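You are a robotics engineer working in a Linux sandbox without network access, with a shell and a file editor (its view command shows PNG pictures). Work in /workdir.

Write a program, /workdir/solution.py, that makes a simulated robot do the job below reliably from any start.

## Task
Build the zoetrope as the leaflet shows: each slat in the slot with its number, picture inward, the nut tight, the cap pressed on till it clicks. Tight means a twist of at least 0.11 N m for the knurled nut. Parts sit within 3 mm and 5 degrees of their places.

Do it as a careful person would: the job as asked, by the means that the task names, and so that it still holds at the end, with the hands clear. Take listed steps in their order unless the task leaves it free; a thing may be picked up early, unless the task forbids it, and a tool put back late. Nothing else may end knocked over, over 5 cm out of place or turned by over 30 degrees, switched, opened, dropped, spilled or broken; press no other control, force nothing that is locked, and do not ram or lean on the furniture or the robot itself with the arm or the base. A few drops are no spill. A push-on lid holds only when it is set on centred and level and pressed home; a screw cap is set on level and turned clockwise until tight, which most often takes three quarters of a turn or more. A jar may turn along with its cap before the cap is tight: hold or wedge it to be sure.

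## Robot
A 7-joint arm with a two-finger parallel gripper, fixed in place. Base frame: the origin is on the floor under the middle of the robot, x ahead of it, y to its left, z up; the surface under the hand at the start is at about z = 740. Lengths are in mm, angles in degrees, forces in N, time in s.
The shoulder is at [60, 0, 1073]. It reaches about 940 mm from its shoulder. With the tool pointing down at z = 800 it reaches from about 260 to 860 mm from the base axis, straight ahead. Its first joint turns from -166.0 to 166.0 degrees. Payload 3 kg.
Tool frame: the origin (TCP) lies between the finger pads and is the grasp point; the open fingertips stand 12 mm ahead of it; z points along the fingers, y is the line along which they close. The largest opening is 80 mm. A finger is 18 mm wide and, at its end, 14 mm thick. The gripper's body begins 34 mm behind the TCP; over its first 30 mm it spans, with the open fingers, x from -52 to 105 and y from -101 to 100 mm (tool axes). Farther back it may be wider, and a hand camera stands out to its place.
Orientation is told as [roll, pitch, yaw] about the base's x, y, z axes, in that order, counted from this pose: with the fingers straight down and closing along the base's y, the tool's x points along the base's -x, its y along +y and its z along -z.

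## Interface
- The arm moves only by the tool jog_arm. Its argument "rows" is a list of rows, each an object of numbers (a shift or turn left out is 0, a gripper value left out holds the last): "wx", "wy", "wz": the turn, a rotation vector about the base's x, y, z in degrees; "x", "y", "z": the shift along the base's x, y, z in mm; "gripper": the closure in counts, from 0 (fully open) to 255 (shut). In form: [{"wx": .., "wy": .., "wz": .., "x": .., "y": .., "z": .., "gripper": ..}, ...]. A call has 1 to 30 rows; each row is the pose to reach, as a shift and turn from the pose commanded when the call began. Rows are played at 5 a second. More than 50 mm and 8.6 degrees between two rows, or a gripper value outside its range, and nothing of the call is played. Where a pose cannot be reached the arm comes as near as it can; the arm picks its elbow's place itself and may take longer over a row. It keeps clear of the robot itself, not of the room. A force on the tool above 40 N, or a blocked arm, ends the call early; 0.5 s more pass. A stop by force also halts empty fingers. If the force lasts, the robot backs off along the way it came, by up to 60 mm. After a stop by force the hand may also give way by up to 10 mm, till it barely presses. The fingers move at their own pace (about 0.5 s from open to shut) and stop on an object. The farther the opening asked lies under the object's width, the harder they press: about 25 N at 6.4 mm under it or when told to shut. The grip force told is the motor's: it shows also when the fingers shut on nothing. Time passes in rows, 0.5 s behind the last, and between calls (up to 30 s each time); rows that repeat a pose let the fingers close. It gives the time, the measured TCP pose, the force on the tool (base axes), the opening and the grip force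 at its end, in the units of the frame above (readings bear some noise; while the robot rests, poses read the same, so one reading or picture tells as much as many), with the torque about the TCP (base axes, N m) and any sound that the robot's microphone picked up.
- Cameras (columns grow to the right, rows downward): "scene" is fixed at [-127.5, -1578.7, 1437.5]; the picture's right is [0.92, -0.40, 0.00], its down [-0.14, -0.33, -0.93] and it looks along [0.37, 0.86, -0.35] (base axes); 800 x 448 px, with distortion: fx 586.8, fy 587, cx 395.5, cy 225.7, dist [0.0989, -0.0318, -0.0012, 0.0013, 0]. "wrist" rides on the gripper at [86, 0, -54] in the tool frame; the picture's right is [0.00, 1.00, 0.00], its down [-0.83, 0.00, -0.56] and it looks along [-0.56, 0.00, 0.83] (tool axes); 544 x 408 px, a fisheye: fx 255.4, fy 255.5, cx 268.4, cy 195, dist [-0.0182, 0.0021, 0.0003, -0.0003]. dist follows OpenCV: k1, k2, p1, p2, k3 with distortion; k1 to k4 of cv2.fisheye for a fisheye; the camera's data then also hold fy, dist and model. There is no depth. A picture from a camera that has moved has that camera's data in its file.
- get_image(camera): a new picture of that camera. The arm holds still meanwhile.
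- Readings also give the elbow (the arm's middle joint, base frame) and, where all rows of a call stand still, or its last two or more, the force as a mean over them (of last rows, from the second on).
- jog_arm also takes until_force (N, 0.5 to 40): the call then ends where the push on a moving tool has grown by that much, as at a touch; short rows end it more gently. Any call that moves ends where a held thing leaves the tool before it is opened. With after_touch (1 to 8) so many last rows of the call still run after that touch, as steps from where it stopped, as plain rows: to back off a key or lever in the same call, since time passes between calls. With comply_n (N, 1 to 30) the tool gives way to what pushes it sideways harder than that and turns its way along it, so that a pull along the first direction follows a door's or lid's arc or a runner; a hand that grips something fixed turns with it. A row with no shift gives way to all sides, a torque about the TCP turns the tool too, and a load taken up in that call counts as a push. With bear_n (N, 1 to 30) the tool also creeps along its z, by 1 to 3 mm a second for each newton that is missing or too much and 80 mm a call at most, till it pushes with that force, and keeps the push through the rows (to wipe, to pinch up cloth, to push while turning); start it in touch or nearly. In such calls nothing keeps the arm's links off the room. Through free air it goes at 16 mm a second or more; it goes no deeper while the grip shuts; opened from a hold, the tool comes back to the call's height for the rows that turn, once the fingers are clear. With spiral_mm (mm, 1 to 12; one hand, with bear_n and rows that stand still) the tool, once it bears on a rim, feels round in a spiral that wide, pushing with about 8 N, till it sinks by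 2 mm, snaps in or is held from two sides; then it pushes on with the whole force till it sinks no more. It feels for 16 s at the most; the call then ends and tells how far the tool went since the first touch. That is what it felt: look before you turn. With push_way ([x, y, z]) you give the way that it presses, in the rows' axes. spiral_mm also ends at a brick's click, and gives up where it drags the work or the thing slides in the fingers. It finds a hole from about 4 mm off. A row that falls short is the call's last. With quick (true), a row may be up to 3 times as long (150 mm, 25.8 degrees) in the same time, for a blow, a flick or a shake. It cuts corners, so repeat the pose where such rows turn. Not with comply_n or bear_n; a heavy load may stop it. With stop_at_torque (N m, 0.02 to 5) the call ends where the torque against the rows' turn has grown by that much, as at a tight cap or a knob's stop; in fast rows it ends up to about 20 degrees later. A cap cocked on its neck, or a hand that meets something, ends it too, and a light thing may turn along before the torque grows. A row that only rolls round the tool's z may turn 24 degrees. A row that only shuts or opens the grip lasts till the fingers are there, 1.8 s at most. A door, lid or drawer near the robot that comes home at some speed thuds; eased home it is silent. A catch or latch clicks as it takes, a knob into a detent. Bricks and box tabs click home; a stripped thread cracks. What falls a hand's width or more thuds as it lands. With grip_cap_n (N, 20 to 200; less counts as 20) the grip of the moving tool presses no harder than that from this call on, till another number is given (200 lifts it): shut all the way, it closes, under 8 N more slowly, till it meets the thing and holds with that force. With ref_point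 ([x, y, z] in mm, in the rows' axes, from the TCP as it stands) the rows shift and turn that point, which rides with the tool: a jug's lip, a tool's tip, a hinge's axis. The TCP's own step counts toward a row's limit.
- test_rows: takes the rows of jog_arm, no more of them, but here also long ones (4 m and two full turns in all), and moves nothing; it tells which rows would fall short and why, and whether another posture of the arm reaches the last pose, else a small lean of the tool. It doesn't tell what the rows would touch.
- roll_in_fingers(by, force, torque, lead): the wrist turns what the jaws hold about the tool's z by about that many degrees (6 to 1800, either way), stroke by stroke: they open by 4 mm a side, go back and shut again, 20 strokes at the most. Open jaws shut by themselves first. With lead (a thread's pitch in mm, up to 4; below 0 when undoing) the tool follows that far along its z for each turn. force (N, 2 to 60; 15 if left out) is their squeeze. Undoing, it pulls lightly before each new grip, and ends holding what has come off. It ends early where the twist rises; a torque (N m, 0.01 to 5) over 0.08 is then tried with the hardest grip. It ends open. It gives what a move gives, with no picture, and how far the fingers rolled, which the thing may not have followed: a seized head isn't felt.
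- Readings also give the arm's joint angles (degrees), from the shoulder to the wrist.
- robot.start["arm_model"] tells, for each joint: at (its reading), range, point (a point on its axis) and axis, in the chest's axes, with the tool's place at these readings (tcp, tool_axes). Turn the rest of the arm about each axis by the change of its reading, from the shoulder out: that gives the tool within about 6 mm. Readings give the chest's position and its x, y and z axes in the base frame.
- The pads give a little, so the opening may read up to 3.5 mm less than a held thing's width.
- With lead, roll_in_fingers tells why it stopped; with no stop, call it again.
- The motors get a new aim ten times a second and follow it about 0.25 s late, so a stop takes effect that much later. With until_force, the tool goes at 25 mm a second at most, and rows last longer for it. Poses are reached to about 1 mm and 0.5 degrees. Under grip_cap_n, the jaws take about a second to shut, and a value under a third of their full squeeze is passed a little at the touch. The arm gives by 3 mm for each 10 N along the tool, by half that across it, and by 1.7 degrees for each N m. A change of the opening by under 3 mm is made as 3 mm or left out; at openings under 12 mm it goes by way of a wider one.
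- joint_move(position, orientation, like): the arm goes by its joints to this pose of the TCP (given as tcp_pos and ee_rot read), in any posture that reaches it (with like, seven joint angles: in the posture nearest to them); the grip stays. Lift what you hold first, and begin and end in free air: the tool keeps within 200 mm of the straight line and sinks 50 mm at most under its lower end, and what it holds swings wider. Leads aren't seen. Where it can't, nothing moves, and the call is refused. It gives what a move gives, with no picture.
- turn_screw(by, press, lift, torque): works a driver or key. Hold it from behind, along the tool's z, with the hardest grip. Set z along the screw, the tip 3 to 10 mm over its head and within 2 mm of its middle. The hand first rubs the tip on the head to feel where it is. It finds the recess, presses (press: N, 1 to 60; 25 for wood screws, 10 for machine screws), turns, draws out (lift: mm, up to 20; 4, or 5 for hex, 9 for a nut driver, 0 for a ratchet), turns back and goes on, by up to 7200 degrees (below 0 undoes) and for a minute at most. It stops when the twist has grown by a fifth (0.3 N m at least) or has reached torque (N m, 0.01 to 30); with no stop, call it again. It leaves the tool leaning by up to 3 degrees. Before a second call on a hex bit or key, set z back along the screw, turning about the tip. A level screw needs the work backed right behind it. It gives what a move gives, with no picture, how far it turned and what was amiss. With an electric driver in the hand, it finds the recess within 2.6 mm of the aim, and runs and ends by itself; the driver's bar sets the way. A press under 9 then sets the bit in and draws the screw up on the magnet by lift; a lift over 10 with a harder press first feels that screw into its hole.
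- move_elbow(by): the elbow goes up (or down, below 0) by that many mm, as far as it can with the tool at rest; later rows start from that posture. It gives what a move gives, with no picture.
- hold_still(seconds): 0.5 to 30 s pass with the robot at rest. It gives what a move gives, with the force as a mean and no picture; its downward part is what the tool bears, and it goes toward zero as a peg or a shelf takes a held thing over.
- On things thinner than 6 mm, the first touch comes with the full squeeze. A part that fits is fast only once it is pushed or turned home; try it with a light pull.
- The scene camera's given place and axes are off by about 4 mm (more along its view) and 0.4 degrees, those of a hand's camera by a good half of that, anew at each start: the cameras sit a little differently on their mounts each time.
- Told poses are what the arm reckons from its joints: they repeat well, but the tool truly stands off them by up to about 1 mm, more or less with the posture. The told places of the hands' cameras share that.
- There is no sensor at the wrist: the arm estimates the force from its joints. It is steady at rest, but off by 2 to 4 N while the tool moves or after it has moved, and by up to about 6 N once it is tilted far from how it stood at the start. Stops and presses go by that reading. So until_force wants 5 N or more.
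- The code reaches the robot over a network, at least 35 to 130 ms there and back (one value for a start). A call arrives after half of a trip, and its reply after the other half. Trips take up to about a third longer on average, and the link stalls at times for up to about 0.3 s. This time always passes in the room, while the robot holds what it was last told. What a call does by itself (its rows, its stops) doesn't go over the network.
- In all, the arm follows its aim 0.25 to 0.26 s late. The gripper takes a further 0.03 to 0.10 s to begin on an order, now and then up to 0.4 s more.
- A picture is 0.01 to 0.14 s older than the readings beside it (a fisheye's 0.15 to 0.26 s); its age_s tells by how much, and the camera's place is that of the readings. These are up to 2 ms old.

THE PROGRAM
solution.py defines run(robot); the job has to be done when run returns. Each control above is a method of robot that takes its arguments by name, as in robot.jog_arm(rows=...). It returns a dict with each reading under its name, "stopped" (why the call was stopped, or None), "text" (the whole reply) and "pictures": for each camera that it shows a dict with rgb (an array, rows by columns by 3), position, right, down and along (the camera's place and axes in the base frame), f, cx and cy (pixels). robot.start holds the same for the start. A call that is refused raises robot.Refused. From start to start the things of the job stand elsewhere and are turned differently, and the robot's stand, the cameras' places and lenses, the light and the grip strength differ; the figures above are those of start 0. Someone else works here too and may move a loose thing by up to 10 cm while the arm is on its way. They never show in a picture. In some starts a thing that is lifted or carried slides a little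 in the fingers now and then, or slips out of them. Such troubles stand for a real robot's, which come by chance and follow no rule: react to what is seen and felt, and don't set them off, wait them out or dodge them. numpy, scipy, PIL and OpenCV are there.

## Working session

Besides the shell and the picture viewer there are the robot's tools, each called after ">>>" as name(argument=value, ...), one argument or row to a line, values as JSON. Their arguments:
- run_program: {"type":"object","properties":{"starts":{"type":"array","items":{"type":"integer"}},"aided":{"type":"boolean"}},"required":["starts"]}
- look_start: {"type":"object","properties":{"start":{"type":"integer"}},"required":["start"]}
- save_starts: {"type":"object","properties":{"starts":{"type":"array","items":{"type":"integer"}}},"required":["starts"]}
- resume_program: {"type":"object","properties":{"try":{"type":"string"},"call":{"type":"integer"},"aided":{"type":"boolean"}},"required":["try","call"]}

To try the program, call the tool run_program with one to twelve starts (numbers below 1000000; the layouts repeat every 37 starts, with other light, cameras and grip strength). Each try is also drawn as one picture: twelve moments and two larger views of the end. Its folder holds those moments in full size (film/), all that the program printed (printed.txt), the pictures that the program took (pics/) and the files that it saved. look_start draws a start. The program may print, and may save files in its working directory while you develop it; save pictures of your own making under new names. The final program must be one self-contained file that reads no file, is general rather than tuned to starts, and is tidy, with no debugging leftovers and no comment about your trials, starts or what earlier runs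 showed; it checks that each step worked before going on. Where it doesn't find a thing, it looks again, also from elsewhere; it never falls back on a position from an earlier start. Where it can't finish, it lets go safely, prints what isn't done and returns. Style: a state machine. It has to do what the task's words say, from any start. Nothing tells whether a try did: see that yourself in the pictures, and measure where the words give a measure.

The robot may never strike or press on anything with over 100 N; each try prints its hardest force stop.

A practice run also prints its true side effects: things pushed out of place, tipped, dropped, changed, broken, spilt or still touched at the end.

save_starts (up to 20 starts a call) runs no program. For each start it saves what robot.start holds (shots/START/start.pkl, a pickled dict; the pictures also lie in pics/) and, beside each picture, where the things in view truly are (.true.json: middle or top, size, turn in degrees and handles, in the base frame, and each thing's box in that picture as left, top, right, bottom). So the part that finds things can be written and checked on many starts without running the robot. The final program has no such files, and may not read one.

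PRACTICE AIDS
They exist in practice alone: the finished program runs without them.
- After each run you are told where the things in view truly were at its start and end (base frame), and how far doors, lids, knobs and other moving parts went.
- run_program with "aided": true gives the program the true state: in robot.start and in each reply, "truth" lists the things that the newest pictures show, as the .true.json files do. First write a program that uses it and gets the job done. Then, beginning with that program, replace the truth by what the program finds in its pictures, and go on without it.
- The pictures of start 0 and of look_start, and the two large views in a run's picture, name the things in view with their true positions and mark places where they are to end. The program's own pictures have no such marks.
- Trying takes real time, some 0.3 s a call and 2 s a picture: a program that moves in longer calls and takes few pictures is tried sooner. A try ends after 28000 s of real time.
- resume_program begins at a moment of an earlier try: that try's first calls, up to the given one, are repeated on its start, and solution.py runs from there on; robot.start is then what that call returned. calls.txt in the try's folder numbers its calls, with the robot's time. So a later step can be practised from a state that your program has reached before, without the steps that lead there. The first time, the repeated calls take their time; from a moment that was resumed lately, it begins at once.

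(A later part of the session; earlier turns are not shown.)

```bash
cd /workdir; cat src/60_spot.py src/70_bench.py src/75_pilot.py
```

```text
# ---------------------------------------------------------------- spotting things by colour

# Red over green and green over blue, as logarithms, against the bench's wood.
TINTS = {"wood": (0.0, 0.0), "brown": (0.29, -0.09), "grey": (-0.18, -0.40), "green": (-0.53, -0.26),
         "red": (0.70, -0.28), "brass": (0.07, 0.55)}


def tone_of(colours):
    """Red over green, green over blue, and brightness, all as logarithms."""
    r, g, b = np.moveaxis(np.log(colours + 4), -1, 0)
    return np.stack([r - g, g - b, g], -1)


def wood_tone(views, disk):
    """The tone of the bench round the disk."""
    points = disk.world(np.stack([ring(radius, 0, 72) for radius in (115, 125, 135)]))
    return np.median(np.concatenate([tone_of(c[shown]) for c, shown in (view.sample(points) for view in views)]), 0)


def likeness(tone, tint):
    """How much a tone, told against the bench's wood, looks like a tint and like no other."""
    near = {name: np.exp(-((tone[..., 0] - a) ** 2 + (tone[..., 1] - b) ** 2) / (0.008 + 0.09 * (a * a + b * b)))
            for name, (a, b) in TINTS.items()}
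    return near[tint] / (sum(near.values()) + 0.03)


def rainbow(colours):
    """Hue as the angle of a complex number, and saturation as its size."""
    return (colours @ np.exp(2j * np.pi * np.arange(3) / 3)) / (colours.sum(-1) + 20)


class Plan:
    """What several views show on a level square."""

    def __init__(self, views, centre, half, step, wood=np.zeros(3)):
        self.grid, self.step, self.wood = level_grid(centre, centre[2], half, step), step, wood.astype(np.float32)
        self.layers = []
        for view in views:
            colours, shown = view.sample(self.grid)
            steep = unit(view.origin - self.grid)[..., 2]
            self.layers.append((colours, (shown * np.clip(steep - 0.4, 0, 1) ** 2).astype(np.float32)))

    def mean(self, measure):
        """The views' weighted mean of a measure of colour."""
        return sum(w * measure(c) for c, w in self.layers) / (sum(w for _, w in self.layers) + 0.01)

    def tint(self, name):
        return self.mean(lambda colours: likeness(tone_of(colours) - self.wood, name))

    def darker(self, than):
        return self.mean(lambda colours: np.clip((self.wood[2] - than - np.log(colours.max(-1) + 4)) / 0.4, 0, 1))

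    def bare(self):
        """Where some view shows the bench's wood."""
        return np.max([(w > 0) * likeness(tone_of(c) - self.wood, "wood") for c, w in self.layers], 0)

    def within(self, place, radius):
        return np.hypot(self.grid[..., 0] - place[0], self.grid[..., 1] - place[1]) < radius

    def ring_mean(self, image, inner, outer, twist=0):
        """The mean over a ring round each cell, optionally unwinding a phase that goes round with it."""
        reach = int(outer / self.step)
        x, y = np.mgrid[-reach:reach + 1, -reach:reach + 1] * self.step
        kernel = ((np.hypot(x, y) >= inner) & (np.hypot(x, y) <= outer)).astype(float)
        if twist:
            return fftconvolve(image, kernel * np.exp(1j * twist * np.arctan2(-y, -x)) / kernel.sum(), "same")
        return cv2.filter2D(image.astype(np.float32), -1, kernel / kernel.sum())

    def peaks(self, score, least, spacing, most=4):
        """The cells where a score is best, best first."""
        score, found = score.copy(), []
        while len(found) < most and score.max() > least:
            found.append(np.unravel_index(score.argmax(), score.shape))
            score[self.within(self.grid[found[-1]], spacing)] = least
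        return found

    def match(self, layers, facings, least, most):
        """The poses at which a pattern of boxes fits best.

        A layer is an image with its boxes: weight, depth from and to, width from and to.
        """
        reach = int(max(np.abs(boxes)[:, 1:].max() for _, boxes in layers) * 1.1 / self.step)
        x, y = np.mgrid[-reach:reach + 1, -reach:reach + 1] * self.step
        scores = np.zeros((len(facings), *self.grid.shape[:2]), np.float32)
        for score, (c, s, _) in zip(scores, heading(facings)):
            u, v = c * x + s * y, c * y - s * x
            for image, boxes in layers:
                masks = [(weight, (u >= u0) & (u <= u1) & (v >= v0) & (v <= v1)) for weight, u0, u1, v0, v1 in boxes]
                score += cv2.filter2D(image.astype(np.float32), -1, sum(w * m / m.sum() for w, m in masks))
        return [upright(self.grid[cell], facings[scores.argmax(0)[cell]])
                for cell in self.peaks(scores.max(0), least, 200, most)]


def spot_disk(plan):
    """Places where the disk's ring of hues shows, best first."""
    swirl = plan.ring_mean(plan.mean(rainbow), 28, 78, twist=1)
    return [plan.grid[cell] for cell in plan.peaks(abs(swirl), 0.12, 100, 2)]


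def slot_one(views, centre):
    """The heading of slot 1 that fits the hues round the middle of the disk's floor best."""
    angles = np.arange(0, 360, 2.0)
    points = centre + np.arange(36, 76, 6.0)[:, None, None] * heading(angles)
    hues = sum((rainbow(colours) * shown).sum(0) for colours, shown in (view.sample(points) for view in views))
    sector = np.round((angles[:, None] - angles) / 30).astype(int) % 12
    return angles[(np.exp(-1j * np.radians(Slat.HUES[sector])) @ hues).real.argmax()]


def spot_round(plan, tint, inner, outer, least, masked=False):
    """Places where a ring or disc of this tint stands out from what is round it, best first."""
    alike = plan.tint(tint)
    score = plan.ring_mean(alike, inner, 0.9 * outer) - plan.ring_mean(alike, outer + 6, outer + 18)
    return [plan.grid[cell] for cell in plan.peaks(np.where(masked, 0, score), least, max(outer, 25))]


def spot_racks(plan, facing, filled=Rack.slots):
    """Rows of black slat heads that face roughly this way."""
    boxes = [(1 / len(filled), -3, 3, slot.place[1] - 18, slot.place[1] + 18) for slot in filled]
    boxes += [(-0.5, 14, 26, -150, 150), (-0.5, -26, -14, -150, 150),
              (-0.2, -3, 3, 164, 200), (-0.2, -3, 3, -200, -164)]
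    return plan.match([(plan.darker(0.35), boxes)], facing + np.arange(-44, 45, 1.5), 0.15, 4)


def spot_leaflet(plan, facing):
    """The leaflet, by its pale patch with wood round it."""
    bare, half = plan.bare(), Leaflet.WIDTH / 2
    patch = (-50, -2, -half, half)
    round_it = [(1, 2, 24, -half, half), (0.5, -50, 10, half + 4, half + 30), (0.5, -50, 10, -half - 30, -half - 4)]
    return plan.match([((1 - bare) * plan.tint("grey"), [(1, *patch)]), (bare, [(-1, *patch), *round_it])],
                      facing + np.arange(-44, 45, 2.0), 1.7, 1)


def ball_colour(views, slat):
    """The colour, as by rainbow, of the ball on a slat with this pose; 0 where no view faces it."""
    heights = np.arange(Slat.PANEL_BOTTOM + 4, Slat.PANEL_TOP - 3, 1.5)
    points = slat.world(lattice(Slat.THICK / 2, np.arange(-4, 5, 2), heights).reshape(5, -1, 3))
    total, weight = 0j, 1e-3
    for view in views:
        squareness = unit(view.origin - points[0, 0]) @ slat.axes[:, 0]
        colours, shown = view.sample(points)
        if squareness > 0.2 and shown.all():
            hues = rainbow(colours).mean(0)
            total += squareness ** 2 * hues[np.argsort(abs(hues))[-7:]].mean()
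            weight += squareness ** 2
    return total / weight


def hue_error(colour, hue):
    return np.where(abs(colour) < 0.08, 180, abs(wrap(np.angle(colour, deg=True) - hue)))


# ---------------------------------------------------------------- what is known of the bench

class Bench:
    """Where everything was seen last: each thing's holder, if it has one, and its pose on that.

    Things that have been taken up or have gone missing since are away.
    """

    def __init__(self):
        self.table = 740.0
        self.wood = np.zeros(3)
        self.free_spots = np.zeros((0, 3))
        self.stands = {}
        self.away = set()
        self.done = []

    @property
    def next(self):
        """The first thing of the leaflet that is not in its place yet."""
        return next((thing for thing in ORDER if thing not in self.done), None)

    def knows(self, thing):
        return thing in self.stands and thing not in self.away

    def holder(self, thing):
        return self.stands[thing][0]

    def pose(self, thing):
        holder, pose = self.stands[thing]
        return self.pose(holder).carry(pose) if holder else pose

    def place(self, thing):
        return self.pose(thing).place

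    def home(self, thing):
        holder, pose = HOMES[thing]
        return self.pose(holder).carry(pose)

    def slats_in(self, holder):
        return [slat for slat in SLATS if self.knows(slat) and self.holder(slat) is holder]

    def filled(self, holder):
        return [self.stands[slat][1] for slat in self.slats_in(holder)]

    def put(self, thing, holder, pose):
        self.stands[thing] = holder, pose
        self.away.discard(thing)

    def enter(self, thing, pose):
        """Notes where a thing was seen; the disk on its spindle also tells where the foot is."""
        if thing is DISK and DISK in self.done:
            self.put(FOOT, None, upright(at(pose.place, self.table)))
            self.put(DISK, FOOT, HOMES[DISK][1].spun(pose.facing))
        else:
            self.put(thing, None, pose)

    def mount(self, thing):
        self.put(thing, *HOMES[thing])
        self.done.append(thing)

    def imagined(self, thing, pose):
        """The bench as it would be with a thing at another pose."""
        other = copy(self)
        other.stands, other.away, other.done = dict(self.stands), set(self.away), list(self.done)
        other.enter(thing, pose)
        return other

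    def before(self, thing):
        """The bench as it will be when this thing's turn has come."""
        later = self.imagined(FOOT, self.pose(FOOT))
        for earlier in ORDER[:ORDER.index(thing)]:
            if earlier not in self.done:
                later.mount(earlier)
        return later

    def solids(self, without=()):
        """Points on everything but these things."""
        things = (thing for thing in self.stands if thing not in without and thing not in self.away)
        return np.concatenate([np.zeros((1, 3)), *(self.pose(thing).world(thing.points) for thing in things)])

    def tallest(self):
        """The height of the highest thing but the leaflet."""
        return max(self.table + Foot.SPINDLE, self.solids((LEAFLET,))[:, 2].max())

    def mark_extent(self):
        """Notes the spots among the kit, where there is surely bench to set something down on."""
        hull = cv2.convexHull(self.solids((LEAFLET,))[:, :2].astype(np.float32))
        spots = level_grid(self.place(FOOT), self.table, 700, 20).reshape(-1, 3)
        self.free_spots = spots[[cv2.pointPolygonTest(hull, (x, y), True) > 35 for x, y, _ in spots]]


# ---------------------------------------------------------------- moving clear of things

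class Pilot:
    """Chooses poses that the arm reaches with room to spare, and takes it there over the top of things.

    Its load is the thing in the hand with the grip on it, told in that thing's frame.
    """

    def __init__(self, arm, bench):
        self.arm, self.chain, self.bench = arm, arm.chain, bench
        self.load = None

    def room(self, grip, solids):
        """The hand's least distance from the bench and these points; the fingers may come nearer."""
        local = grip.local(solids[np.abs(solids - grip.place).max(1) < 220])
        local[:, 1] = abs(local[:, 1])
        return min(box_distance(local, HAND), 3 * box_distance(local, grip.fingers),
                   grip.place[2] - box_depth(HAND, grip.axes) - self.bench.table)

    def link_room(self, joints, solids):
        """The least distance of the wrist and the forearm from these points."""
        tool, points, pivots = self.chain.forward(joints)
        wrist = points[5]
        near = solids[solids[:, 2] > min(wrist[2], tool.place[2] + 100) - 100]
        return min(cylinder_distance(near, tool.place, tool.axes[:, 2], -290, -105, 45),
                   cylinder_distance(near, wrist, pivots[5], -50, 135, 52),
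                   cylinder_distance(near, wrist + 80 * pivots[5], pivots[4], -180, 0, 50),
                   cylinder_distance(near, wrist, pivots[4], -400, -100, 60),
                   wrist[2] - 70 - self.bench.table)

    def reaches(self, poses, solids=np.zeros((1, 3))):
        for pose in poses:
            joints = self.chain.solve(pose)
            if joints is None or self.link_room(joints, solids) < 5:
                return False
        return True

    def choose(self, grips, without=(), rises=(0,), least=4, accept=lambda grip: True):
        """The least disliked grip that has room and is in reach at all these rises; None if there is none."""
        solids, best = self.bench.solids(without), None
        for grip in sorted(grips, key=lambda grip: grip.cost):
            if best and grip.cost >= best.cost:
                break
            way = [grip.backed(rise) for rise in rises]
            if not all(map(self.chain.spans, way)):
                continue
            room = min(self.room(pose, solids) for pose in (*way, way[0].backed(45), way[0].backed(90)))
            grip = grip.dearer(max(25 - room, 0) ** 2 / 8)
            if room > least and (not best or grip.cost < best.cost) and self.reaches(way, solids) and accept(grip):
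                best = grip
        return best

    def within_reach(self, pose):
        """The nearest pose at this height and azimuth that the arm reaches; None if there is none."""
        inward = heading(self.chain.azimuth(pose.place)) * np.sign(550 - apart(pose.place, self.chain.shoulder))
        poses = (pose.shifted(by * inward) for by in range(0, 200, 10))
        return next((pose for pose in poses if self.chain.solve(pose) is not None), None)

    def _climb(self, pose, height):
        """Poses from here up to a height, straight above it as far as the arm's reach allows."""
        way = [pose]
        for z in np.linspace(pose.place[2], height, int(np.ceil((height - pose.place[2]) / 30)) + 1)[1:]:
            way.append(self.within_reach(way[-1].raised(z - way[-1].place[2])))
            if way[-1] is None:
                return None
        return way

    def _drop(self, tool):
        """How far the fingers or the load hang below the TCP."""
        if not self.load:
            return 14.0
        thing, grip = self.load
        return max(14.0, tool.place[2] - grip.holding(tool).world(thing.points)[:, 2].min())

    def _swing_is_clear(self, start, end, solids):
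        for joints in np.linspace(start, end, int(np.abs(end - start).max() / 4) + 2):
            tool = self.chain.forward(joints)[0]
            room = min(self.room(Grip(tool.place, tool.axes), solids), self.link_room(joints, solids))
            if self.load:
                thing, grip = self.load
                room = min(room, box_distance(grip.holding(tool).local(solids), thing.box))
            if room < 12:
                return False
        return True

    def _route(self, goal):
        """The way up, the joints to swing through and the way down."""
        arm, solids = self.arm, self.bench.solids()
        solids = solids[solids[:, 2] > self.bench.table + 60]
        lowest = max(self.bench.tallest() + max(map(self._drop, (arm.aim, goal))) + 16, arm.aim.place[2], goal.place[2])
        for height, via in product(np.arange(lowest, max(1100, lowest + 50), 40), (False, True)):
            up, down = self._climb(arm.aim, height), self._climb(goal, height)
            end = self.chain.solve(down[-1]) if up and down else None
            if end is None:
                continue
            start = self.chain.solve(up[-1], arm.joints)
            stops = [arm.joints if start is None else start, end]
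            if via:
                middle = (stops[0] + end) / 2
                stops.insert(1, np.r_[middle[0], -15, 0, 130, 0, 60, middle[6]])
            if all(self._swing_is_clear(a, b, solids) for a, b in zip(stops, stops[1:])):
                return up, stops, down[::-1]
        raise Setback("there is no clear way to the next pose")

    def travel(self, goal):
        """Goes up, swings across and comes down to a grip; empty fingers take its opening on the way."""
        arm = self.arm
        up, stops, down = self._route(goal)
        arm.follow(up[1:])
        if not self.load and abs(arm.gap - goal.opening) > 3:
            arm.fingers(goal.opening, 1)
        legs = [joints for a, b in zip(stops, stops[1:])
                for joints in np.linspace(a, b, int(abs(b[0] - a[0]) / 60) + 2)[1:]]
        for joints in legs[:-1]:
            arm.swing_to(self.chain.forward(joints)[0], joints)
        arm.swing_to(down[0], legs[-1])
        arm.follow(down[1:])
```

```bash
cd /workdir; cat src/78_scout.py src/80_plan.py src/85_hand.py
```

```text
# ---------------------------------------------------------------- looking for things

# Turn from the azimuth, height above the bench, lean, and shift outward and to the left.
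CALIBRATION_POSES = [(-90, 250, 0, 0, 0), (-90, 165, 0, 30, -30), (0, 165, 0, 0, 50), (0, 190, 25, 75, -40),
                     (90, 165, 0, -30, -30), (90, 250, 0, 0, 60), (180, 165, 0, 0, 0), (90, 190, 22, 0, 60)]


class Scout:
    """Takes pictures, and enters what they show in the bench's model."""

    def __init__(self, arm, bench, pilot):
        self.arm, self.bench, self.pilot = arm, bench, pilot
        self.just_found = None

    def look_from(self, poses):
        """Views from these poses or from as near as the arm gets; those that it cannot get to are left out."""
        views = []
        for pose in filter(None, map(self.pilot.within_reach, poses)):
            with suppress(Setback):
                self.pilot.travel(Grip(pose.place, pose.axes))
                views.append(self.arm.look())
        if not views:
            raise Setback("there is no place to look from")
        return views

    def look_over(self, place, height, spins):
        """Views from above a place, with the hand turned in several ways."""
        azimuth = self.arm.chain.azimuth(place)
        return self.look_from(Pose(at(place, self.bench.table + height), tool_axes(azimuth + spin)) for spin in spins)

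    def sweep(self, reach, azimuths, lean):
        azimuths = np.unique(np.clip(azimuths, -105, 105))
        if abs(azimuths[-1] - self.arm.joints[0]) < abs(azimuths[0] - self.arm.joints[0]):
            azimuths = azimuths[::-1]
        return self.look_from(Pose(self.arm.chain.polar(reach, azimuth, self.bench.table + 320),
                                   tool_axes(azimuth, lean)) for azimuth in azimuths)

    def plan(self, views, centre, height, half, step):
        return Plan(views, at(centre, self.bench.table + height), half, step, self.bench.wood)

    def calibrate_on_disk(self):
        bench, disk = self.bench, self.bench.place(DISK)
        frame = upright(disk, self.arm.chain.azimuth(disk))
        views = self.look_from(frame.carry(Pose(np.array([out, left, height]), tool_axes(spin, lean)))
                               for spin, height, lean, out, left in CALIBRATION_POSES)
        errors, table, left_over = calibrate([view.shot for view in views], disk, bench.table)
        if left_over > 0.5:
            raise Setback("the pictures of the disk do not agree")
        self.arm.errors, bench.table = errors, table
        return [View(view.shot, errors) for view in views]

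    def survey(self, shift):
        """Looks over the whole bench, sets the camera right, and finds the kit."""
        arm, bench = self.arm, self.bench
        views = self.sweep(400, np.arange(-105, 106, 35) + shift, 0)
        spots = spot_disk(self.plan(views, arm.chain.shoulder, Disk.FLOOR, 850, 4))
        if not spots:
            raise Setback("the disk does not show")
        bench.enter(DISK, upright(at(spots[0], bench.table)))
        bench.wood = wood_tone(views, bench.pose(DISK))
        near = self.calibrate_on_disk()
        views = [View(view.shot, arm.errors) for view in views]
        if not (self.find_disk(near, spots[0], 30) and self.find_foot(views, arm.chain.shoulder, 850)):
            raise Setback("the disk or the foot does not show")
        self.chart(views + self.sweep(660, arm.chain.azimuth(bench.place(FOOT)) + np.arange(-66, 67, 22) + shift / 2, 20))

    def chart(self, views):
        bench, foot = self.bench, self.bench.place(FOOT)
        if not (self.find_foot(views, foot, 110) and self.find_hoop(views, foot, 700)):
            raise Setback("the foot or the hoop does not show")
        facing = bearing_of(bench.place(HOOP) - bench.place(DISK)) + 90
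        facing += 180 * (heading(facing) @ (self.arm.chain.shoulder - foot) < 0)
        leaflets = spot_leaflet(self.plan(views, foot, 0, 800, 4), facing)
        if not leaflets or not self.find_racks(views, facing):
            raise Setback("the leaflet or a rack does not show")
        bench.enter(LEAFLET, leaflets[0])
        low, high = (self.plan(views, foot, height, 750, 3) for height in (10, 30))
        for part in (COLUMN, BEARING, COLLAR, NUT, CAP):
            self.pick_out(part, views, high if part is COLUMN else low, 0.25)
        bench.mark_extent()

    def accept(self, thing, fits, least, points=12):
        """Enters the best of some fits, if enough of its outline lies on edges."""
        best = max(fits, key=lambda fit: fit.share(points), default=None)
        if best is None or best.share(points) < least:
            return False
        self.bench.enter(thing, upright(best.pose.place, best.pose.facing))
        return True

    def find_disk(self, views, centre, half):
        bench = self.bench
        floor = at(centre, (bench.home(DISK).place[2] if DISK in bench.done else bench.table) + Disk.FLOOR)
        for guess in [floor] + spot_disk(Plan(views, floor, half + 80, 2.0)):
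            fit = fit_outline(views, partial(DISK.outline, filled=bench.filled(DISK)),
                              upright(guess - Disk.FLOOR * UP, slot_one(views, guess)), TURNING, 7, lines=True)
            hues_agree = abs(wrap(fit.pose.facing - slot_one(views, fit.pose.world(Disk.FLOOR * UP)))) < 10
            if hues_agree and self.accept(DISK, [fit], 0.6, 30):
                return True
        return False

    def fit_standing(self, thing, views, guesses, reach):
        return [fit_outline(views, thing.outline, upright(at(guess, self.bench.table)), SLIDING, reach)
                for guess in guesses]

    def find_foot(self, views, centre, half):
        guesses = spot_round(self.plan(views, centre, Foot.EDGE, half + Foot.RADIUS, 3), "green", 0, Foot.RADIUS, 0.4)
        return self.accept(FOOT, self.fit_standing(FOOT, views, guesses, 7), 0.4, 30)

    def find_hoop(self, views, centre, half):
        plan = self.plan(views, centre, Hoop.HEIGHT, half + Hoop.SKIRT, 3)
        guesses = spot_round(plan, "red", Hoop.INNER, Hoop.SKIRT + 8, 0.3)
        return self.accept(HOOP, self.fit_standing(HOOP, views, guesses, 7), 0.3, 40)

    def fit_racks(self, views, centre, half, facing, filled):
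        plan = self.plan(views, centre, Rack.FLOOR + Slat.HEIGHT - 5, half + 220, 3)
        return [fit_outline(views, partial(Rack.outline, filled=filled), guess.raised(self.bench.table - guess.place[2]),
                            TURNING / 1.5, 5) for guess in spot_racks(plan, facing, filled)]

    def find_racks(self, views, facing):
        """Finds both full racks, and numbers their slats by the hues of the balls."""
        bench = self.bench
        fits = sorted(self.fit_racks(views, bench.place(FOOT), 380, facing, Rack.slots), key=Fit.share)[-2:]
        colours = np.array([ball_colour(views, fit.pose.carry(slot)) for fit in fits for slot in Rack.slots])
        errors = hue_error(colours[:, None], Slat.HUES)
        slots, numbers = linear_sum_assignment(errors ** 2)
        if len(fits) < 2 or errors[slots, numbers].max() > 25:
            return False
        for rack, fit in zip(RACKS, fits):
            self.accept(rack, [fit], 0)
        for (rack, slot), index in zip(product(RACKS, Rack.slots), numbers):
            bench.put(SLATS[index], rack, slot)
        return True

    def pick_out(self, part, views, plan, least):
        """Finds a small part that stands on the bench, by its tint and then by its outline."""
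        bench = self.bench
        depth, side, _ = np.moveaxis(bench.pose(LEAFLET).local(plan.grid), -1, 0)
        masked = (depth < 0) & (abs(side) < Leaflet.WIDTH / 2)
        masked |= plan.within(bench.place(DISK), Disk.RADIUS * (DISK not in bench.done))
        masked |= plan.within(bench.place(HOOP), Hoop.SKIRT + 4) & ~plan.within(bench.place(HOOP), Hoop.INNER - 4)
        guesses = spot_round(plan, part.paints[0], part.hole, part.radius, 0.2, masked)
        return self.accept(part, self.fit_standing(part, views, guesses, 5), least)

    def find(self, thing, views, centre, half):
        """Finds a thing that stands by itself, within this distance of a place."""
        if thing in RACKS:
            fits = self.fit_racks(views, centre, half, self.bench.pose(thing).facing, self.bench.filled(thing))
            return self.accept(thing, [fit for fit in fits if self.holds_its_slats(thing, views, fit.pose)], 0.4)
        finder = {DISK: self.find_disk, FOOT: self.find_foot, HOOP: self.find_hoop}.get(thing)
        if finder:
            return finder(views, centre, half)
        far = half > 60
        plan = self.plan(views, centre, thing.height - 4, half + 2 * thing.radius, 3 if far else 1.5)
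        return self.pick_out(thing, views, plan, 0.35 if far else 0.5)

    def holds_its_slats(self, rack, views, pose):
        return np.median([hue_error(ball_colour(views, pose.carry(slot)), slat.hue)
                          for slat, slot in zip(self.bench.slats_in(rack), self.bench.filled(rack))]) < 25

    def check(self, thing, view, half=30):
        """Measures a thing anew from close by; one that a search has just found may fail to show in one view."""
        if not self.find(thing, [view], self.bench.place(thing), half) and thing is not self.just_found:
            raise Lost(thing)

    def check_spindle(self, view):
        self.check(DISK if DISK in self.bench.done else FOOT, view, 20)

    def check_drum(self, view):
        """Sees by the heads of its slats that the full drum stands where it stood."""
        drum = self.bench.pose(DISK)
        fit = fit_outline([view], partial(Rack.outline, filled=DISK.slots), drum, TURNING, 5)
        if (fit.share(30) < 0.3 or apart(fit.pose.place, drum.place) > 4) and DISK is not self.just_found:
            raise Lost(DISK)

    def face_slat(self, slat, grip):
        """A view of the front of a slat in its rack, with the hand turned much as for this grip."""
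        pose, solids = self.bench.pose(slat), self.bench.solids((slat, self.bench.holder(slat)))
        ball, stands = pose.world(Slat.HEIGHT / 2 * UP), []
        for yaw, front, rise in product((60, 90, 120, -60, -90, -120), (90, 60), (135, 165, 195, 225)):
            stand = pose.carry(Grip(np.array([front, 0, rise]), tool_axes(yaw), grip.opening))
            sight = stand.world(CAMERA) - ball
            hidden = cylinder_distance(solids, ball, unit(sight), 30, np.linalg.norm(sight), 0) < 12
            if unit(sight) @ pose.axes[:, 0] > 0.3:
                stands.append(stand.dearer(rise / 10 - front / 6 + angle_between(stand.axes, grip.axes) / 10 + 99 * hidden))
        stand = self.pilot.choose(stands)
        if stand is None:
            raise Setback(f"there is no place from which to look at {slat.name}")
        self.pilot.travel(stand)
        return self.arm.look()

    def check_slat(self, slat, view):
        """Measures a slat in its rack anew, and tells its pose."""
        bench = self.bench
        rack, slot = bench.stands[slat]
        row = fit_outline([view], partial(Rack.outline, filled=bench.filled(rack)), bench.pose(rack),
                          TURNING * [0.5, 0.5, 1, 1, 1, 0.15], 7)
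        own = fit_outline([view], Slat.outline, row.pose.carry(slot), np.array([0.5, 0.5, 0.01, 0.01, 2, 0.3]), 4)
        if own.share() > 0.5 and hue_error(ball_colour([view], own.pose), slat.hue) < 25:
            self.accept(rack, [row], 0)
            return upright(own.pose.place, own.pose.facing)
        if slat is self.just_found:
            return bench.pose(slat)
        raise Lost(slat)

    def is_home(self, part, views):
        """Whether a part shows at its place on the spindle."""
        home = self.bench.home(part)
        if part is DISK:
            fit = fit_outline(views, DISK.outline, home.spun(slot_one(views, home.world(Disk.FLOOR * UP))), TURNING, 5, True)
        else:
            fit = fit_outline(views, part.outline, home, SLIDING / 4, 3)
        return fit.share() > 0.5 and apart(fit.pose.place, home.place) < 2.5

    def search(self, thing, lost_at):
        """Looks for a thing from farther and farther up."""
        bench, views = self.bench, []
        centre = bench.place(thing if thing in bench.stands else FOOT) if lost_at is None else lost_at
        holder = bench.holder(thing) if thing in bench.stands else None
        for height, spins, half in ((230, (60, -60, -180), 150), (320, (0, -90, 90), 350)):
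            views += self.look_over(centre, height, spins)
            self.just_found = thing
            if thing is self.bench.next and thing in STACK[:4] and self.is_home(thing, views):
                return bench.mount(thing)
            if thing in SLATS:
                if holder in RACKS and self.stands_in(thing, views, bench.pose(thing)):
                    return bench.put(thing, *bench.stands[thing])
            elif self.find(thing, views, centre, half):
                return
        raise GiveUp(f"the {thing.name} is not to be found")

    def stands_in(self, slat, views, slot):
        fit = fit_outline(views, Slat.outline, slot, np.array([0.5, 0.5, 0.01, 0.01, 3, 0.3]), 7)
        return fit.share() > 0.5 and hue_error(ball_colour(views, fit.pose), slat.hue) < 25


# ---------------------------------------------------------------- thinking ahead

YAWS = np.arange(0, 360, 15.0)


def from_above(grip):
    return grip.axes[2, 2] < -0.52 and abs(grip.axes[2, 1]) < 0.45


class Planner:
    """Works out where to take hold and where to put things, on the bench as it is or as it will be."""

    def __init__(self, arm, bench):
        self.arm, self.bench, self.pilot = arm, bench, Pilot(arm, bench)

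    def on(self, bench):
        return Planner(self.arm, bench)

    def best(self, grips, without, rises, **demands):
        """The best of some grips, with a small liking for those that turn the hand least."""
        grips = [grip.dearer(angle_between(self.arm.aim.axes, grip.axes) / 60) for grip in grips if from_above(grip)]
        return self.pilot.choose(grips, without, rises, **demands)

    def grip(self, thing, grips=None, **demands):
        """The best grip on a thing where it is."""
        pose = self.bench.pose(thing)
        grips = [pose.carry(grip).over(self.bench.table) for grip in (thing.grips if grips is None else grips)]
        return self.best(grips, (thing,), (0, thing.rise), **demands)

    def true_grip(self, thing, **demands):
        return self.grip(thing, [grip for grip in thing.grips if grip.true], **demands)

    def is_handy(self, thing):
        """Whether there will be a good grip on a thing when its turn has come."""
        return self.on(self.bench.before(thing)).true_grip(thing, least=7) is not None

    def fits_home(self, slat, grip):
        """Whether a slat that is taken with this grip can go into its slot as the drum stands."""
        seated = self.bench.home(slat).carry(self.bench.pose(slat).relate(grip))
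        return self.pilot.choose([seated], (slat,), (0, 25)) is not None

    def easy_slats(self, facings):
        """For each facing of the drum, how many of the next slats could go in without turning it."""
        bench, counts = self.bench, np.zeros(len(facings), int)
        for count, slat in enumerate(slat for slat in SLATS if slat not in bench.done and bench.knows(slat)):
            sides = ([grip for grip in slat.grips if grip.true and side * grip.axes[0, 1] > 0] for side in (1, -1))
            grips = [bench.pose(slat).relate(grip) for grip in map(partial(self.grip, slat), sides) if grip]
            for i in np.flatnonzero(counts == count):
                slots = [upright(bench.home(DISK).place, facings[i] + by).carry(HOMES[slat][1]) for by in (-5, 5)]
                counts[i] += any(self.pilot.reaches(slot.carry(grip) for slot in slots)
                                 for grip in grips or slat.straight)
        return counts

    def over_spindle(self, part, grip):
        """The tool's pose that holds a part over the spindle's tip; the disk is turned to suit its slats."""
        tip = self.bench.pose(FOOT).world((Foot.SPINDLE + 14) * UP)
        grips = [replace(upright(tip, yaw).carry(grip), cost=0) for yaw in YAWS]
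        if part is DISK:
            costs = 8 * (12 - self.easy_slats(YAWS))
        else:
            costs = [abs(wrap(grip.facing - self.arm.chain.azimuth(tip) - 225)) / 10 for grip in grips]
        return self.best(map(Grip.dearer, grips, costs), (FOOT, *STACK), (0, -65 if part.slides else -20))

    def free_spot(self, thing, grip):
        """The tool's pose that sets a thing down where there will be a good grip on it."""
        bench = self.bench
        taken = cKDTree(np.r_[bench.solids(), bench.before(HOOP).pose(DISK).world(DISK.points)][:, :2])
        space = taken.query(bench.free_spots[:, :2])[0] - thing.box[0, 3]
        ways = np.linalg.norm(bench.free_spots - self.arm.aim.place, axis=1) + 20 * np.clip(60 - space, 0, None)
        for spot in [bench.free_spots[i] for i in np.argsort(ways) if space[i] > 20][:240:3]:
            later = self.on(bench.before(thing).imagined(thing, upright(spot)))
            if later.grip(thing, thing.straight, least=14):
                down = self.best((upright(spot, yaw).carry(grip) for yaw in YAWS), (), (0, 45))
                if down:
                    return down
        return None

    def free_slot(self, slat, grip, holders):
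        """A holder with a free slot that a slat can be stood in with this grip, and taken from again."""
        for holder in holders:
            for slot in sorted(set(holder.slots) - set(self.bench.filled(holder)), key=lambda s: abs(s.place[1])):
                pose = self.bench.pose(holder).carry(slot)
                if (self.pilot.choose([pose.carry(grip)], (), (0, 40), least=7)
                        and self.on(self.bench.imagined(slat, pose)).grip(slat, slat.straight, least=7)):
                    return holder, slot
        return None

    def drum_turn(self, turns):
        """The first of these turns that can be made by a slat in the drum, with that slat and its grip."""
        drum = self.bench.pose(DISK)
        for by, slat in product(turns, self.bench.slats_in(DISK)[::-1]):
            arc = [drum.spun(angle) for angle in np.linspace(0, by, int(abs(by) / 10) + 2)]
            grip = self.grip(slat, slat.straight,
                             accept=lambda grip: self.pilot.reaches(pose.carry(drum.relate(grip)) for pose in arc))
            if grip:
                return by, slat, grip
        return None

    def rack_shift(self, thing, dragged):
        """A short drag of a rack that makes a thing handy, with the slat and the grip to drag it by."""
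        bench = self.bench
        racks = [rack for rack in RACKS if apart(bench.place(rack), bench.place(thing)) < 290]
        for length, rack, direction in product((16, 30, 42), racks, range(0, 360, 30)):
            by, slats = length * heading(direction) - dragged[rack], bench.slats_in(rack)
            after = self.on(bench.imagined(rack, bench.pose(rack).shifted(by)))
            if not (self.has_way(rack, by) and all(map(after.is_handy, (thing, *slats)))):
                continue
            for slat in sorted(slats, key=lambda slat: apart(bench.place(slat), bench.place(rack))):
                grip = self.grip(slat, slat.straight, least=7,
                                 accept=lambda grip: after.pilot.choose([grip.shifted(by)], (slat,), (0, 45)))
                if grip:
                    return by, slat, grip
        return None

    def has_way(self, rack, by):
        """Whether a rack with its slats can slide so far without meeting anything, now or later."""
        bench, load = self.bench, (rack, *self.bench.slats_in(rack))
        others = cKDTree(np.r_[bench.solids(load), bench.before(HOOP).solids(load)])
        points = np.concatenate([bench.pose(thing).world(thing.points) for thing in load])
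        gaps = [others.query(points + share * by)[0].min() for share in (0, 0.33, 0.67, 1)]
        return min(gaps) > min(gaps[0] - 1, 16)


# ---------------------------------------------------------------- holding and letting go

# Where to try again, along the thing's x and y, when it lands on a rim. The second try is sure to land on it.
HOLE_SEARCH = [(0, 0), (4.5, 0), (1.2, 0), (-1.2, 0), (0, 1.2), (0, -1.2), (1.6, 1.6), (-1.6, -1.6), (1.6, -1.6),
               (-1.6, 1.6), (2.8, 0), (-2.8, 0), (0, 2.8), (0, -2.8)]
SLOT_SEARCH = [(0, 0), (-4.5, 0), (0, 1.8), (0, -1.8), (1.5, 0), (-1.5, 0), (0, 3.6), (0, -3.6), (3, 0), (-3, 0)]


class Hand:
    """Takes hold of things, feels them into their holes, and lets them go."""

    def __init__(self, arm, bench, pilot):
        self.arm, self.bench, self.pilot = arm, bench, pilot

    @property
    def thing(self):
        return self.pilot.load and self.pilot.load[0]

    @property
    def grip(self):
        return self.pilot.load[1]

    @property
    def pose(self):
        """The pose that is commanded for the thing in the hand."""
        return self.grip.holding(self.arm.aim)

    def holds(self):
        return bool(self.pilot.load) and self.arm.gap > self.grip.width - max(2.5, self.grip.width / 6)

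    def check_hold(self):
        if not self.holds():
            raise Setback("the fingers hold nothing")

    def reach_for(self, grip):
        """Goes down to a grip from above it, feeling for anything in the way."""
        arm = self.arm
        arm.line(grip.backed(max(20, arm.aim.place[2] - grip.place[2])), grip.opening)
        if arm.feel(grip, 12, step=5):
            raise Setback("the fingers met something on their way down")
        arm.line(grip, rest=1)

    def close_on(self, grip):
        self.reach_for(grip)
        self.arm.fingers(0)
        if not -max(2.5, grip.width / 6) < self.arm.gap - grip.width < 2.5:
            raise Setback(f"the fingers shut to {self.arm.gap:.1f} mm instead of {grip.width:.1f} mm")

    def take(self, thing, pose, grip):
        self.close_on(grip)
        miss = grip.local(self.arm.tool.place) * [1, 0, 1]
        self.pilot.load = thing, pose.relate(replace(grip, place=grip.world(miss)))
        self.bench.away.add(thing)
        self.arm.line(grip.backed(24), step=8)
        self.check_hold()

    def bring(self, pose, **pace):
        """Moves what is held straight to a pose."""
        self.arm.line(pose.carry(self.grip), **pace)

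    def sink(self, mouth, depth, force):
        """Lowers what is held through a pose; tells how far below that it gets, up to a depth."""
        self.bring(mouth.raised(self.pose.place[2] - mouth.place[2]), step=3, swing=2, rest=2)
        met = self.arm.feel(mouth.raised(-depth).carry(self.grip), force)
        self.check_hold()
        return mouth.place[2] - self.grip.holding(self.arm.tool).place[2] if met else depth

    def feel_in(self, mouth, depth, enough, force, shifts):
        """Lowers what is held into a slot or onto the spindle; tells how deep it went.

        Where it lands on the rim, it tries a little to the sides. A thing that has slid down in the fingers lands
        early each time, so a try also counts as in where it sinks by enough more than another one.
        """
        sinks = {mouth.raised(0): 0.0}
        for over in (mouth.shifted(mouth.axes @ [*shift, 0]) for shift in shifts):
            sinks[over] = self.sink(over, depth, force)
            if sinks[over] > min(sinks.values()) + enough:
                return sinks[over]
            self.arm.lift(11, step=4)
            best = max(list(sinks)[1:], key=sinks.get)
            if sinks[best] > sinks[over] + enough:
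                return self.sink(best, depth, force)
        raise Setback(f"the {self.thing.name} does not go in")

    def release(self, opening, rise, rows=3, step=8.0):
        self.arm.fingers(opening, rows)
        self.pilot.load = None
        self.arm.line(self.arm.aim.backed(rise), step=step)

    def release_slat(self):
        """Opens just enough to let go, so that the fingers keep the slat upright while it settles."""
        self.release(self.grip.width + 3.5, 24, rows=8, step=6)
```

```bash
cd /workdir; cat src/90_job.py
```

```text
# ---------------------------------------------------------------- the job

class State(Enum):
    SURVEY = auto()
    CHOOSE = auto()
    FETCH = auto()
    SET_DOWN = auto()
    SHIFT_RACK = auto()
    THREAD = auto()
    TIGHTEN = auto()
    PRESS = auto()
    SEAT_SLAT = auto()
    TURN_DRUM = auto()
    STRAIGHTEN = auto()
    SEAT_HOOP = auto()
    INSPECT = auto()
    RECOVER = auto()
    SEARCH = auto()
    GIVE_UP = auto()
    DONE = auto()


class Job:
    """The state machine: each state is the method of its name, which returns the next state."""
    PATIENCE = 50

    def __init__(self, robot):
        self.arm, self.bench = Arm(robot), Bench()
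        self.pilot, self.planner = Pilot(self.arm, self.bench), Planner(self.arm, self.bench)
        self.scout, self.hand = Scout(self.arm, self.bench, self.pilot), Hand(self.arm, self.bench, self.pilot)
        self.thing = None
        self.lost_at = None
        self.trouble = None
        self.counts = Counter()
        self.dragged = {rack: np.zeros(3) for rack in RACKS}

    def run(self):
        state, spent = State.SURVEY, Counter()
        while state is not State.DONE:
            spent[self.bench.next] += 1
            if spent[self.bench.next] > self.PATIENCE:
                state = State.GIVE_UP
            state = self.step(state)

    def step(self, state):
        try:
            return getattr(self, state.name.lower())()
        except Lost as trouble:
            self.trouble, self.thing, self.lost_at = trouble, trouble.thing, None
            return State.SEARCH
        except Setback as trouble:
            self.trouble = trouble
            return State.RECOVER
        except GiveUp as trouble:
            self.trouble = trouble
            return State.GIVE_UP

    def count(self, *key):
        """How often this has come up, this time included."""
        self.counts[key] += 1
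        return self.counts[key]

    def survey(self):
        self.scout.survey(17 * (self.count("survey") % 3 - 1))
        return State.CHOOSE

    def choose(self):
        """Goes on with the next thing, or first sees to one that the drum would be in the way of."""
        bench, self.thing = self.bench, self.hand.thing or self.bench.next
        if not len(bench.free_spots):
            return State.SURVEY
        if self.hand.thing:
            return self.placing()
        if self.thing is None:
            return State.INSPECT
        if self.thing is HOOP and not self.counts["upright",]:
            return State.STRAIGHTEN
        for later in {DISK: (COLLAR, NUT, CAP), SLATS[0]: SLATS[1:]}.get(self.thing, ()):
            if bench.knows(later) and not self.planner.is_handy(later) and self.count("ahead", later) < 3:
                self.thing = later
                return State.SHIFT_RACK if later in SLATS else State.FETCH
        return State.FETCH

    def placing(self):
        """The state that puts down what is held."""
        if self.thing is not self.bench.next or not self.hand.grip.true:
            return State.SET_DOWN
        return State.THREAD if self.thing in STACK else State.SEAT_HOOP if self.thing is HOOP else State.SEAT_SLAT

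    # Taking things up

    def fetch(self):
        bench, planner, thing = self.bench, self.planner, self.thing
        if not bench.knows(thing):
            raise Lost(thing)
        grip = planner.true_grip(thing, accept=partial(planner.fits_home, thing)) if thing in SLATS else None
        if grip is None:
            grip = planner.grip(thing)
            if grip is None:
                return State.SHIFT_RACK
            if thing in SLATS and grip.true:
                if bench.slats_in(DISK):
                    return State.TURN_DRUM
                grip = replace(grip, true=False)
        return self.placing() if self.take_up(thing, grip) else State.FETCH

    def look_before_taking(self, thing, grip):
        """Measures a thing from close by and hovers over the grip; tells its pose, or None if it has been moved."""
        arm, bench, scout = self.arm, self.bench, self.scout
        planned, holder = bench.pose(thing), bench.holder(thing)
        if holder in RACKS:
            pose = scout.check_slat(thing, scout.face_slat(thing, grip))
        else:
            self.pilot.travel(grip.backed(min(thing.rise, 80)))
            scout.check(holder or thing, arm.look())
            pose = bench.pose(thing)
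        if apart(bench.place(thing), planned.place) > 5 or angle_between(pose.axes, planned.axes) > 4:
            return None, None
        grip = pose.carry(planned.relate(grip))
        if holder in RACKS:
            self.pilot.travel(grip.backed(30))
        return pose, grip

    def take_up(self, thing, grip):
        pose, grip = self.look_before_taking(thing, grip)
        if pose:
            self.hand.take(thing, pose, grip)
            self.scout.just_found = None
        return bool(pose)

    def set_down(self):
        """Puts what is held where it can be taken with a better grip."""
        arm, bench, hand, thing = self.arm, self.bench, self.hand, self.thing
        if thing in SLATS:
            stand = self.planner.free_slot(thing, hand.grip, (DISK, *RACKS))
            if stand is None:
                raise GiveUp(f"there is no free slot for {thing.name}")
            self.stand_slat(*stand)
            return State.CHOOSE
        down = self.planner.free_spot(thing, hand.grip)
        if down is None:
            raise GiveUp(f"there is no free place for the {thing.name}")
        self.pilot.travel(down.raised(16))
        hand.check_hold()
        arm.feel(down.raised(0.5), 8)
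        pose = hand.pose
        hand.release(down.opening, 45)
        bench.enter(thing, upright(at(pose.place, bench.table), pose.facing * (thing is DISK)))
        return State.CHOOSE

    def shift_rack(self):
        """Drags a rack a little by one of its slats, to make room for the hand."""
        arm, bench = self.arm, self.bench
        shift = self.planner.rack_shift(self.thing, self.dragged)
        if shift is None:
            if self.thing is self.bench.next:
                raise GiveUp(f"there is no way to take hold of the {self.thing.name}")
            self.counts["ahead", self.thing] = 3
            return State.CHOOSE
        by, slat, grip = shift
        rack = bench.holder(slat)
        pose, grip = self.look_before_taking(slat, grip)
        if pose:
            self.hand.close_on(grip)
            arm.feel(grip.shifted(by), 18, step=2.5)
            moved = at(arm.tool.place - grip.place, 0)
            self.dragged[rack] += moved
            bench.enter(rack, bench.pose(rack).shifted(0.93 * moved))
            self.hand.release(9, 30, rows=5)
        return State.CHOOSE

    # The parts on the spindle

    def thread(self):
        arm, bench, hand, part = self.arm, self.bench, self.hand, self.thing
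        hover = self.planner.over_spindle(part, hand.grip)
        if hover is None:
            return State.SET_DOWN
        self.pilot.travel(hover)
        view = arm.look()
        hand.check_hold()
        if part is not DISK:
            self.scout.check_spindle(view)
        tip = upright(bench.pose(FOOT).world(Foot.SPINDLE * UP), hand.pose.facing)
        if apart(tip.place, hand.pose.place) > 6:
            return State.THREAD
        if part is CAP:
            hand.feel_in(tip, 12, 5, 8, HOLE_SEARCH)
            return State.PRESS
        if part is NUT:
            hand.feel_in(tip, 24, 9, 8, HOLE_SEARCH)
            return State.TIGHTEN
        depth = min(tip.place[2] - bench.home(part).place[2] - 1.5, hand.grip.place[2] + 32)
        hand.feel_in(tip, depth, depth - 12, 10, HOLE_SEARCH)
        return self.leave_on_spindle()

    def leave_on_spindle(self):
        """Lets go of the part, and sees that it sits at its place."""
        arm, bench, part, facing = self.arm, self.bench, self.thing, self.hand.pose.facing
        self.hand.release(2 * part.radius + 14, bench.table + Foot.SPINDLE + 45 - arm.aim.place[2], step=15)
        bench.mount(part)
        if part is DISK:
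            bench.enter(DISK, upright(bench.place(DISK), facing))
        view = arm.look()
        with suppress(Lost):
            self.scout.check_spindle(view)
        if not self.scout.is_home(part, [view]):
            bench.done.remove(part)
            raise Lost(part)
        return State.CHOOSE

    def tighten(self):
        """Runs the nut down, and then feels that it takes well over the twist that counts as tight."""
        arm, load, self.pilot.load = self.arm, self.pilot.load, None
        for _ in range(5):
            reply = arm.call("roll_in_fingers", by=720, force=15, torque=0.16, lead=1.0)
            if "rose to the torque" in reply["text"]:
                break
        arm.line(Pose(self.bench.pose(NUT).place * 0 + at(self.bench.place(FOOT), arm.aim.place[2]), arm.aim.axes))
        arm.fingers(0)
        arm.settle()
        slack = arm.moment[2]
        for _ in range(5):
            arm.line(arm.aim.spun(-2.5), rest=2)
            arm.settle()
            if arm.moment[2] - slack > 0.22:
                self.pilot.load = load
                return self.leave_on_spindle()
        arm.fingers(load[1].opening)
        raise Setback("the nut is not tight")

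    def press(self):
        """Presses the cap on, a little harder with each step, till it clicks."""
        arm = self.arm
        arm.heard = ""
        for _ in range(14):
            arm.play(arm.rows_to(arm.aim.raised(-1.2), rest=2))
            if "snap" in arm.heard or "click" in arm.heard:
                arm.line(arm.aim.raised(arm.tool.place[2] - arm.aim.place[2]))
                return self.leave_on_spindle()
        raise Setback("the cap does not click")

    # The slats

    def stand_slat(self, holder, slot):
        """Stands the slat that is held in a slot of the drum or of a rack."""
        arm, bench, hand, slat = self.arm, self.bench, self.hand, self.thing
        depth = holder.RIM - holder.FLOOR
        for height in (bench.tallest() + 16 - bench.pose(holder).world(slot.place)[2], depth + 10):
            over = bench.pose(holder).carry(slot).raised(height)
            if height > depth + 10:
                self.pilot.travel(self.pilot.within_reach(over.carry(hand.grip)))
            else:
                self.pilot.travel(over.carry(hand.grip))
            view = arm.look()
            hand.check_hold()
            if holder is DISK:
                self.scout.check_spindle(view)
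        pose = bench.pose(holder).carry(slot)
        if hand.feel_in(pose.raised(depth), depth - 3, 4, 7, SLOT_SEARCH) == depth - 3:
            arm.line(arm.aim.raised(-2.5), step=1, rest=3)
        hand.release_slat()
        bench.put(slat, holder, slot)

    def seat_slat(self):
        self.stand_slat(*HOMES[self.thing])
        self.bench.mount(self.thing)
        self.counts["upright",] = 0
        return State.CHOOSE

    def turn_drum(self):
        """Turns the drum so that the next slots come within reach."""
        turns = np.array([by for by in range(-165, 166, 15) if by])
        gains = self.planner.easy_slats(self.bench.pose(DISK).facing + turns) - abs(turns) / 200
        self.turn_by([turns[i] for i in np.argsort(-gains) if gains[i] > 0])
        return State.CHOOSE

    def turn_by(self, turns):
        """Makes the first of these turns that it can, by a slat that stands in the drum."""
        arm, bench = self.arm, self.bench
        way = self.planner.drum_turn(turns)
        if way is None:
            raise GiveUp("the drum cannot be turned as it has to be")
        by, slat, grip = way
        pose, grip = self.look_before_taking(slat, grip)
        if pose:
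            drum = bench.pose(DISK)
            self.hand.close_on(grip)
            angles = np.r_[np.linspace(0, by, int(abs(by) / 3) + 2), by, by]
            arm.follow([drum.spun(angle).carry(drum.relate(grip)) for angle in angles])
            bench.enter(DISK, drum.spun(by))
            self.hand.release(8.5, 50, rows=8, step=6)
            self.scout.check_spindle(arm.look())

    def measure_leans(self):
        """How far each slat leans outward, and the views that tell it."""
        bench = self.bench
        views = self.scout.look_over(bench.place(DISK), 260, (-90, 90))
        if not self.scout.find(DISK, views, bench.place(DISK), 20):
            raise Lost(DISK)
        return np.array([slat_lean(views, bench.home(slat)) for slat in SLATS]), views

    def straighten(self):
        """Pinches the tops of slats that lean, since the hoop only goes over upright ones."""
        arm, bench = self.arm, self.bench
        leans, _ = self.measure_leans()
        for slat in (slat for slat, lean in zip(SLATS, leans) if np.isnan(lean)):
            bench.done.remove(slat)
            raise Lost(slat)
        crooked = (abs(leans) if self.count("straighten") < 5 else leans) > 2
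        for slat in (slat for slat, leaning in zip(SLATS, crooked) if leaning):
            grip = self.planner.best(map(bench.pose(slat).carry, slat.pinches), (slat,), (0, 30)) or \
                self.pilot.choose(map(bench.pose(slat).carry, slat.pinches), (slat,), (0, 30))
            if grip is None:
                self.turn_by((90, -90, 60, -60))
                break
            self.pilot.travel(grip.backed(25))
            arm.line(grip, step=10, rest=1)
            self.hand.release(grip.width, 12, rows=8, step=4)
        self.counts["upright",] = not crooked.any()
        return State.CHOOSE

    # The hoop

    def seat_hoop(self):
        arm, bench, hand = self.arm, self.bench, self.hand
        away = at(hand.pose.place - bench.place(DISK), 0)
        if hand.pose.place[2] < bench.place(DISK)[2]:
            hand.bring(hand.pose.shifted(unit(away) * max(0, 215 - np.linalg.norm(away))), step=8)
        seat = bench.home(HOOP).place
        grips = [replace(upright(seat + 24 * UP, yaw).carry(hand.grip), cost=0) for yaw in YAWS]
        hover = self.planner.best((grip.dearer(abs(apart(grip.place, arm.chain.shoulder) - 540) / 20) for grip in grips),
                                  SLATS, (0, -24))
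        if hover is None:
            return State.SET_DOWN
        self.pilot.travel(hover)
        for gap in (19, 15):
            view = arm.look()
            hand.check_hold()
            self.scout.check_drum(view)
            fit = fit_outline([view], HOOP.outline, hand.pose, FREE * [1, 1, 1, 0.6, 0.6, 0.001], 7)
            if fit.share(40) < 0.3:
                raise Setback("the hoop does not show in the hand")
            self.pilot.load = HOOP, fit.pose.relate(replace(hand.grip, place=arm.aim.place, axes=arm.aim.axes))
            hand.bring(upright(bench.home(HOOP).place + gap * UP, fit.pose.facing), step=3, swing=1, rest=2)
        arm.lift(2.8 - gap, step=1.5, rest=2)
        hand.release(24, 40, rows=5)
        bench.mount(HOOP)
        return State.CHOOSE

    def inspect(self):
        bench = self.bench
        leans, views = self.measure_leans()
        fit = fit_outline(views, HOOP.outline, bench.home(HOOP).raised(2), FREE * [1, 1, 1, 0.6, 0.6, 0.001], 7)
        print("final", fit.pose.place - bench.home(HOOP).place, fit.pose.tilt, fit.share(), leans)
        return State.DONE

    # When something has gone wrong

    def recover(self):
        """Backs off after a setback; a thing that has left the fingers is looked for."""
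        arm, hand = self.arm, self.hand
        arm.settle(1.5)
        holds, self.lost_at, self.scout.just_found = hand.holds(), arm.tool.place, None
        if not holds:
            arm.fingers(arm.gap + 14)
        arm.play(arm.rows_to(arm.aim.backed(24), step=8))
        if holds:
            return State.SET_DOWN if self.count("held", hand.thing) % 2 == 0 else State.CHOOSE
        if hand.thing:
            self.thing, self.pilot.load = hand.thing, None
            return State.SEARCH
        return State.CHOOSE

    def search(self):
        self.scout.search(self.thing, self.lost_at)
        return State.CHOOSE

    def give_up(self):
        """Puts down what is held, draws the hand clear, and tells what is left."""
        with suppress(Setback, GiveUp):
            if self.hand.holds():
                self.thing = self.hand.thing
                self.set_down()
        with suppress(Setback):
            self.hand.release(min(80, self.arm.gap + 14), max(0, self.bench.table + 260 - self.arm.aim.place[2]))
        print(f"Stopped, as {self.trouble}. Not done:", ", ".join(t.name for t in ORDER if t not in self.bench.done))
        return State.DONE


def run(robot):
    Job(robot).run()
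```

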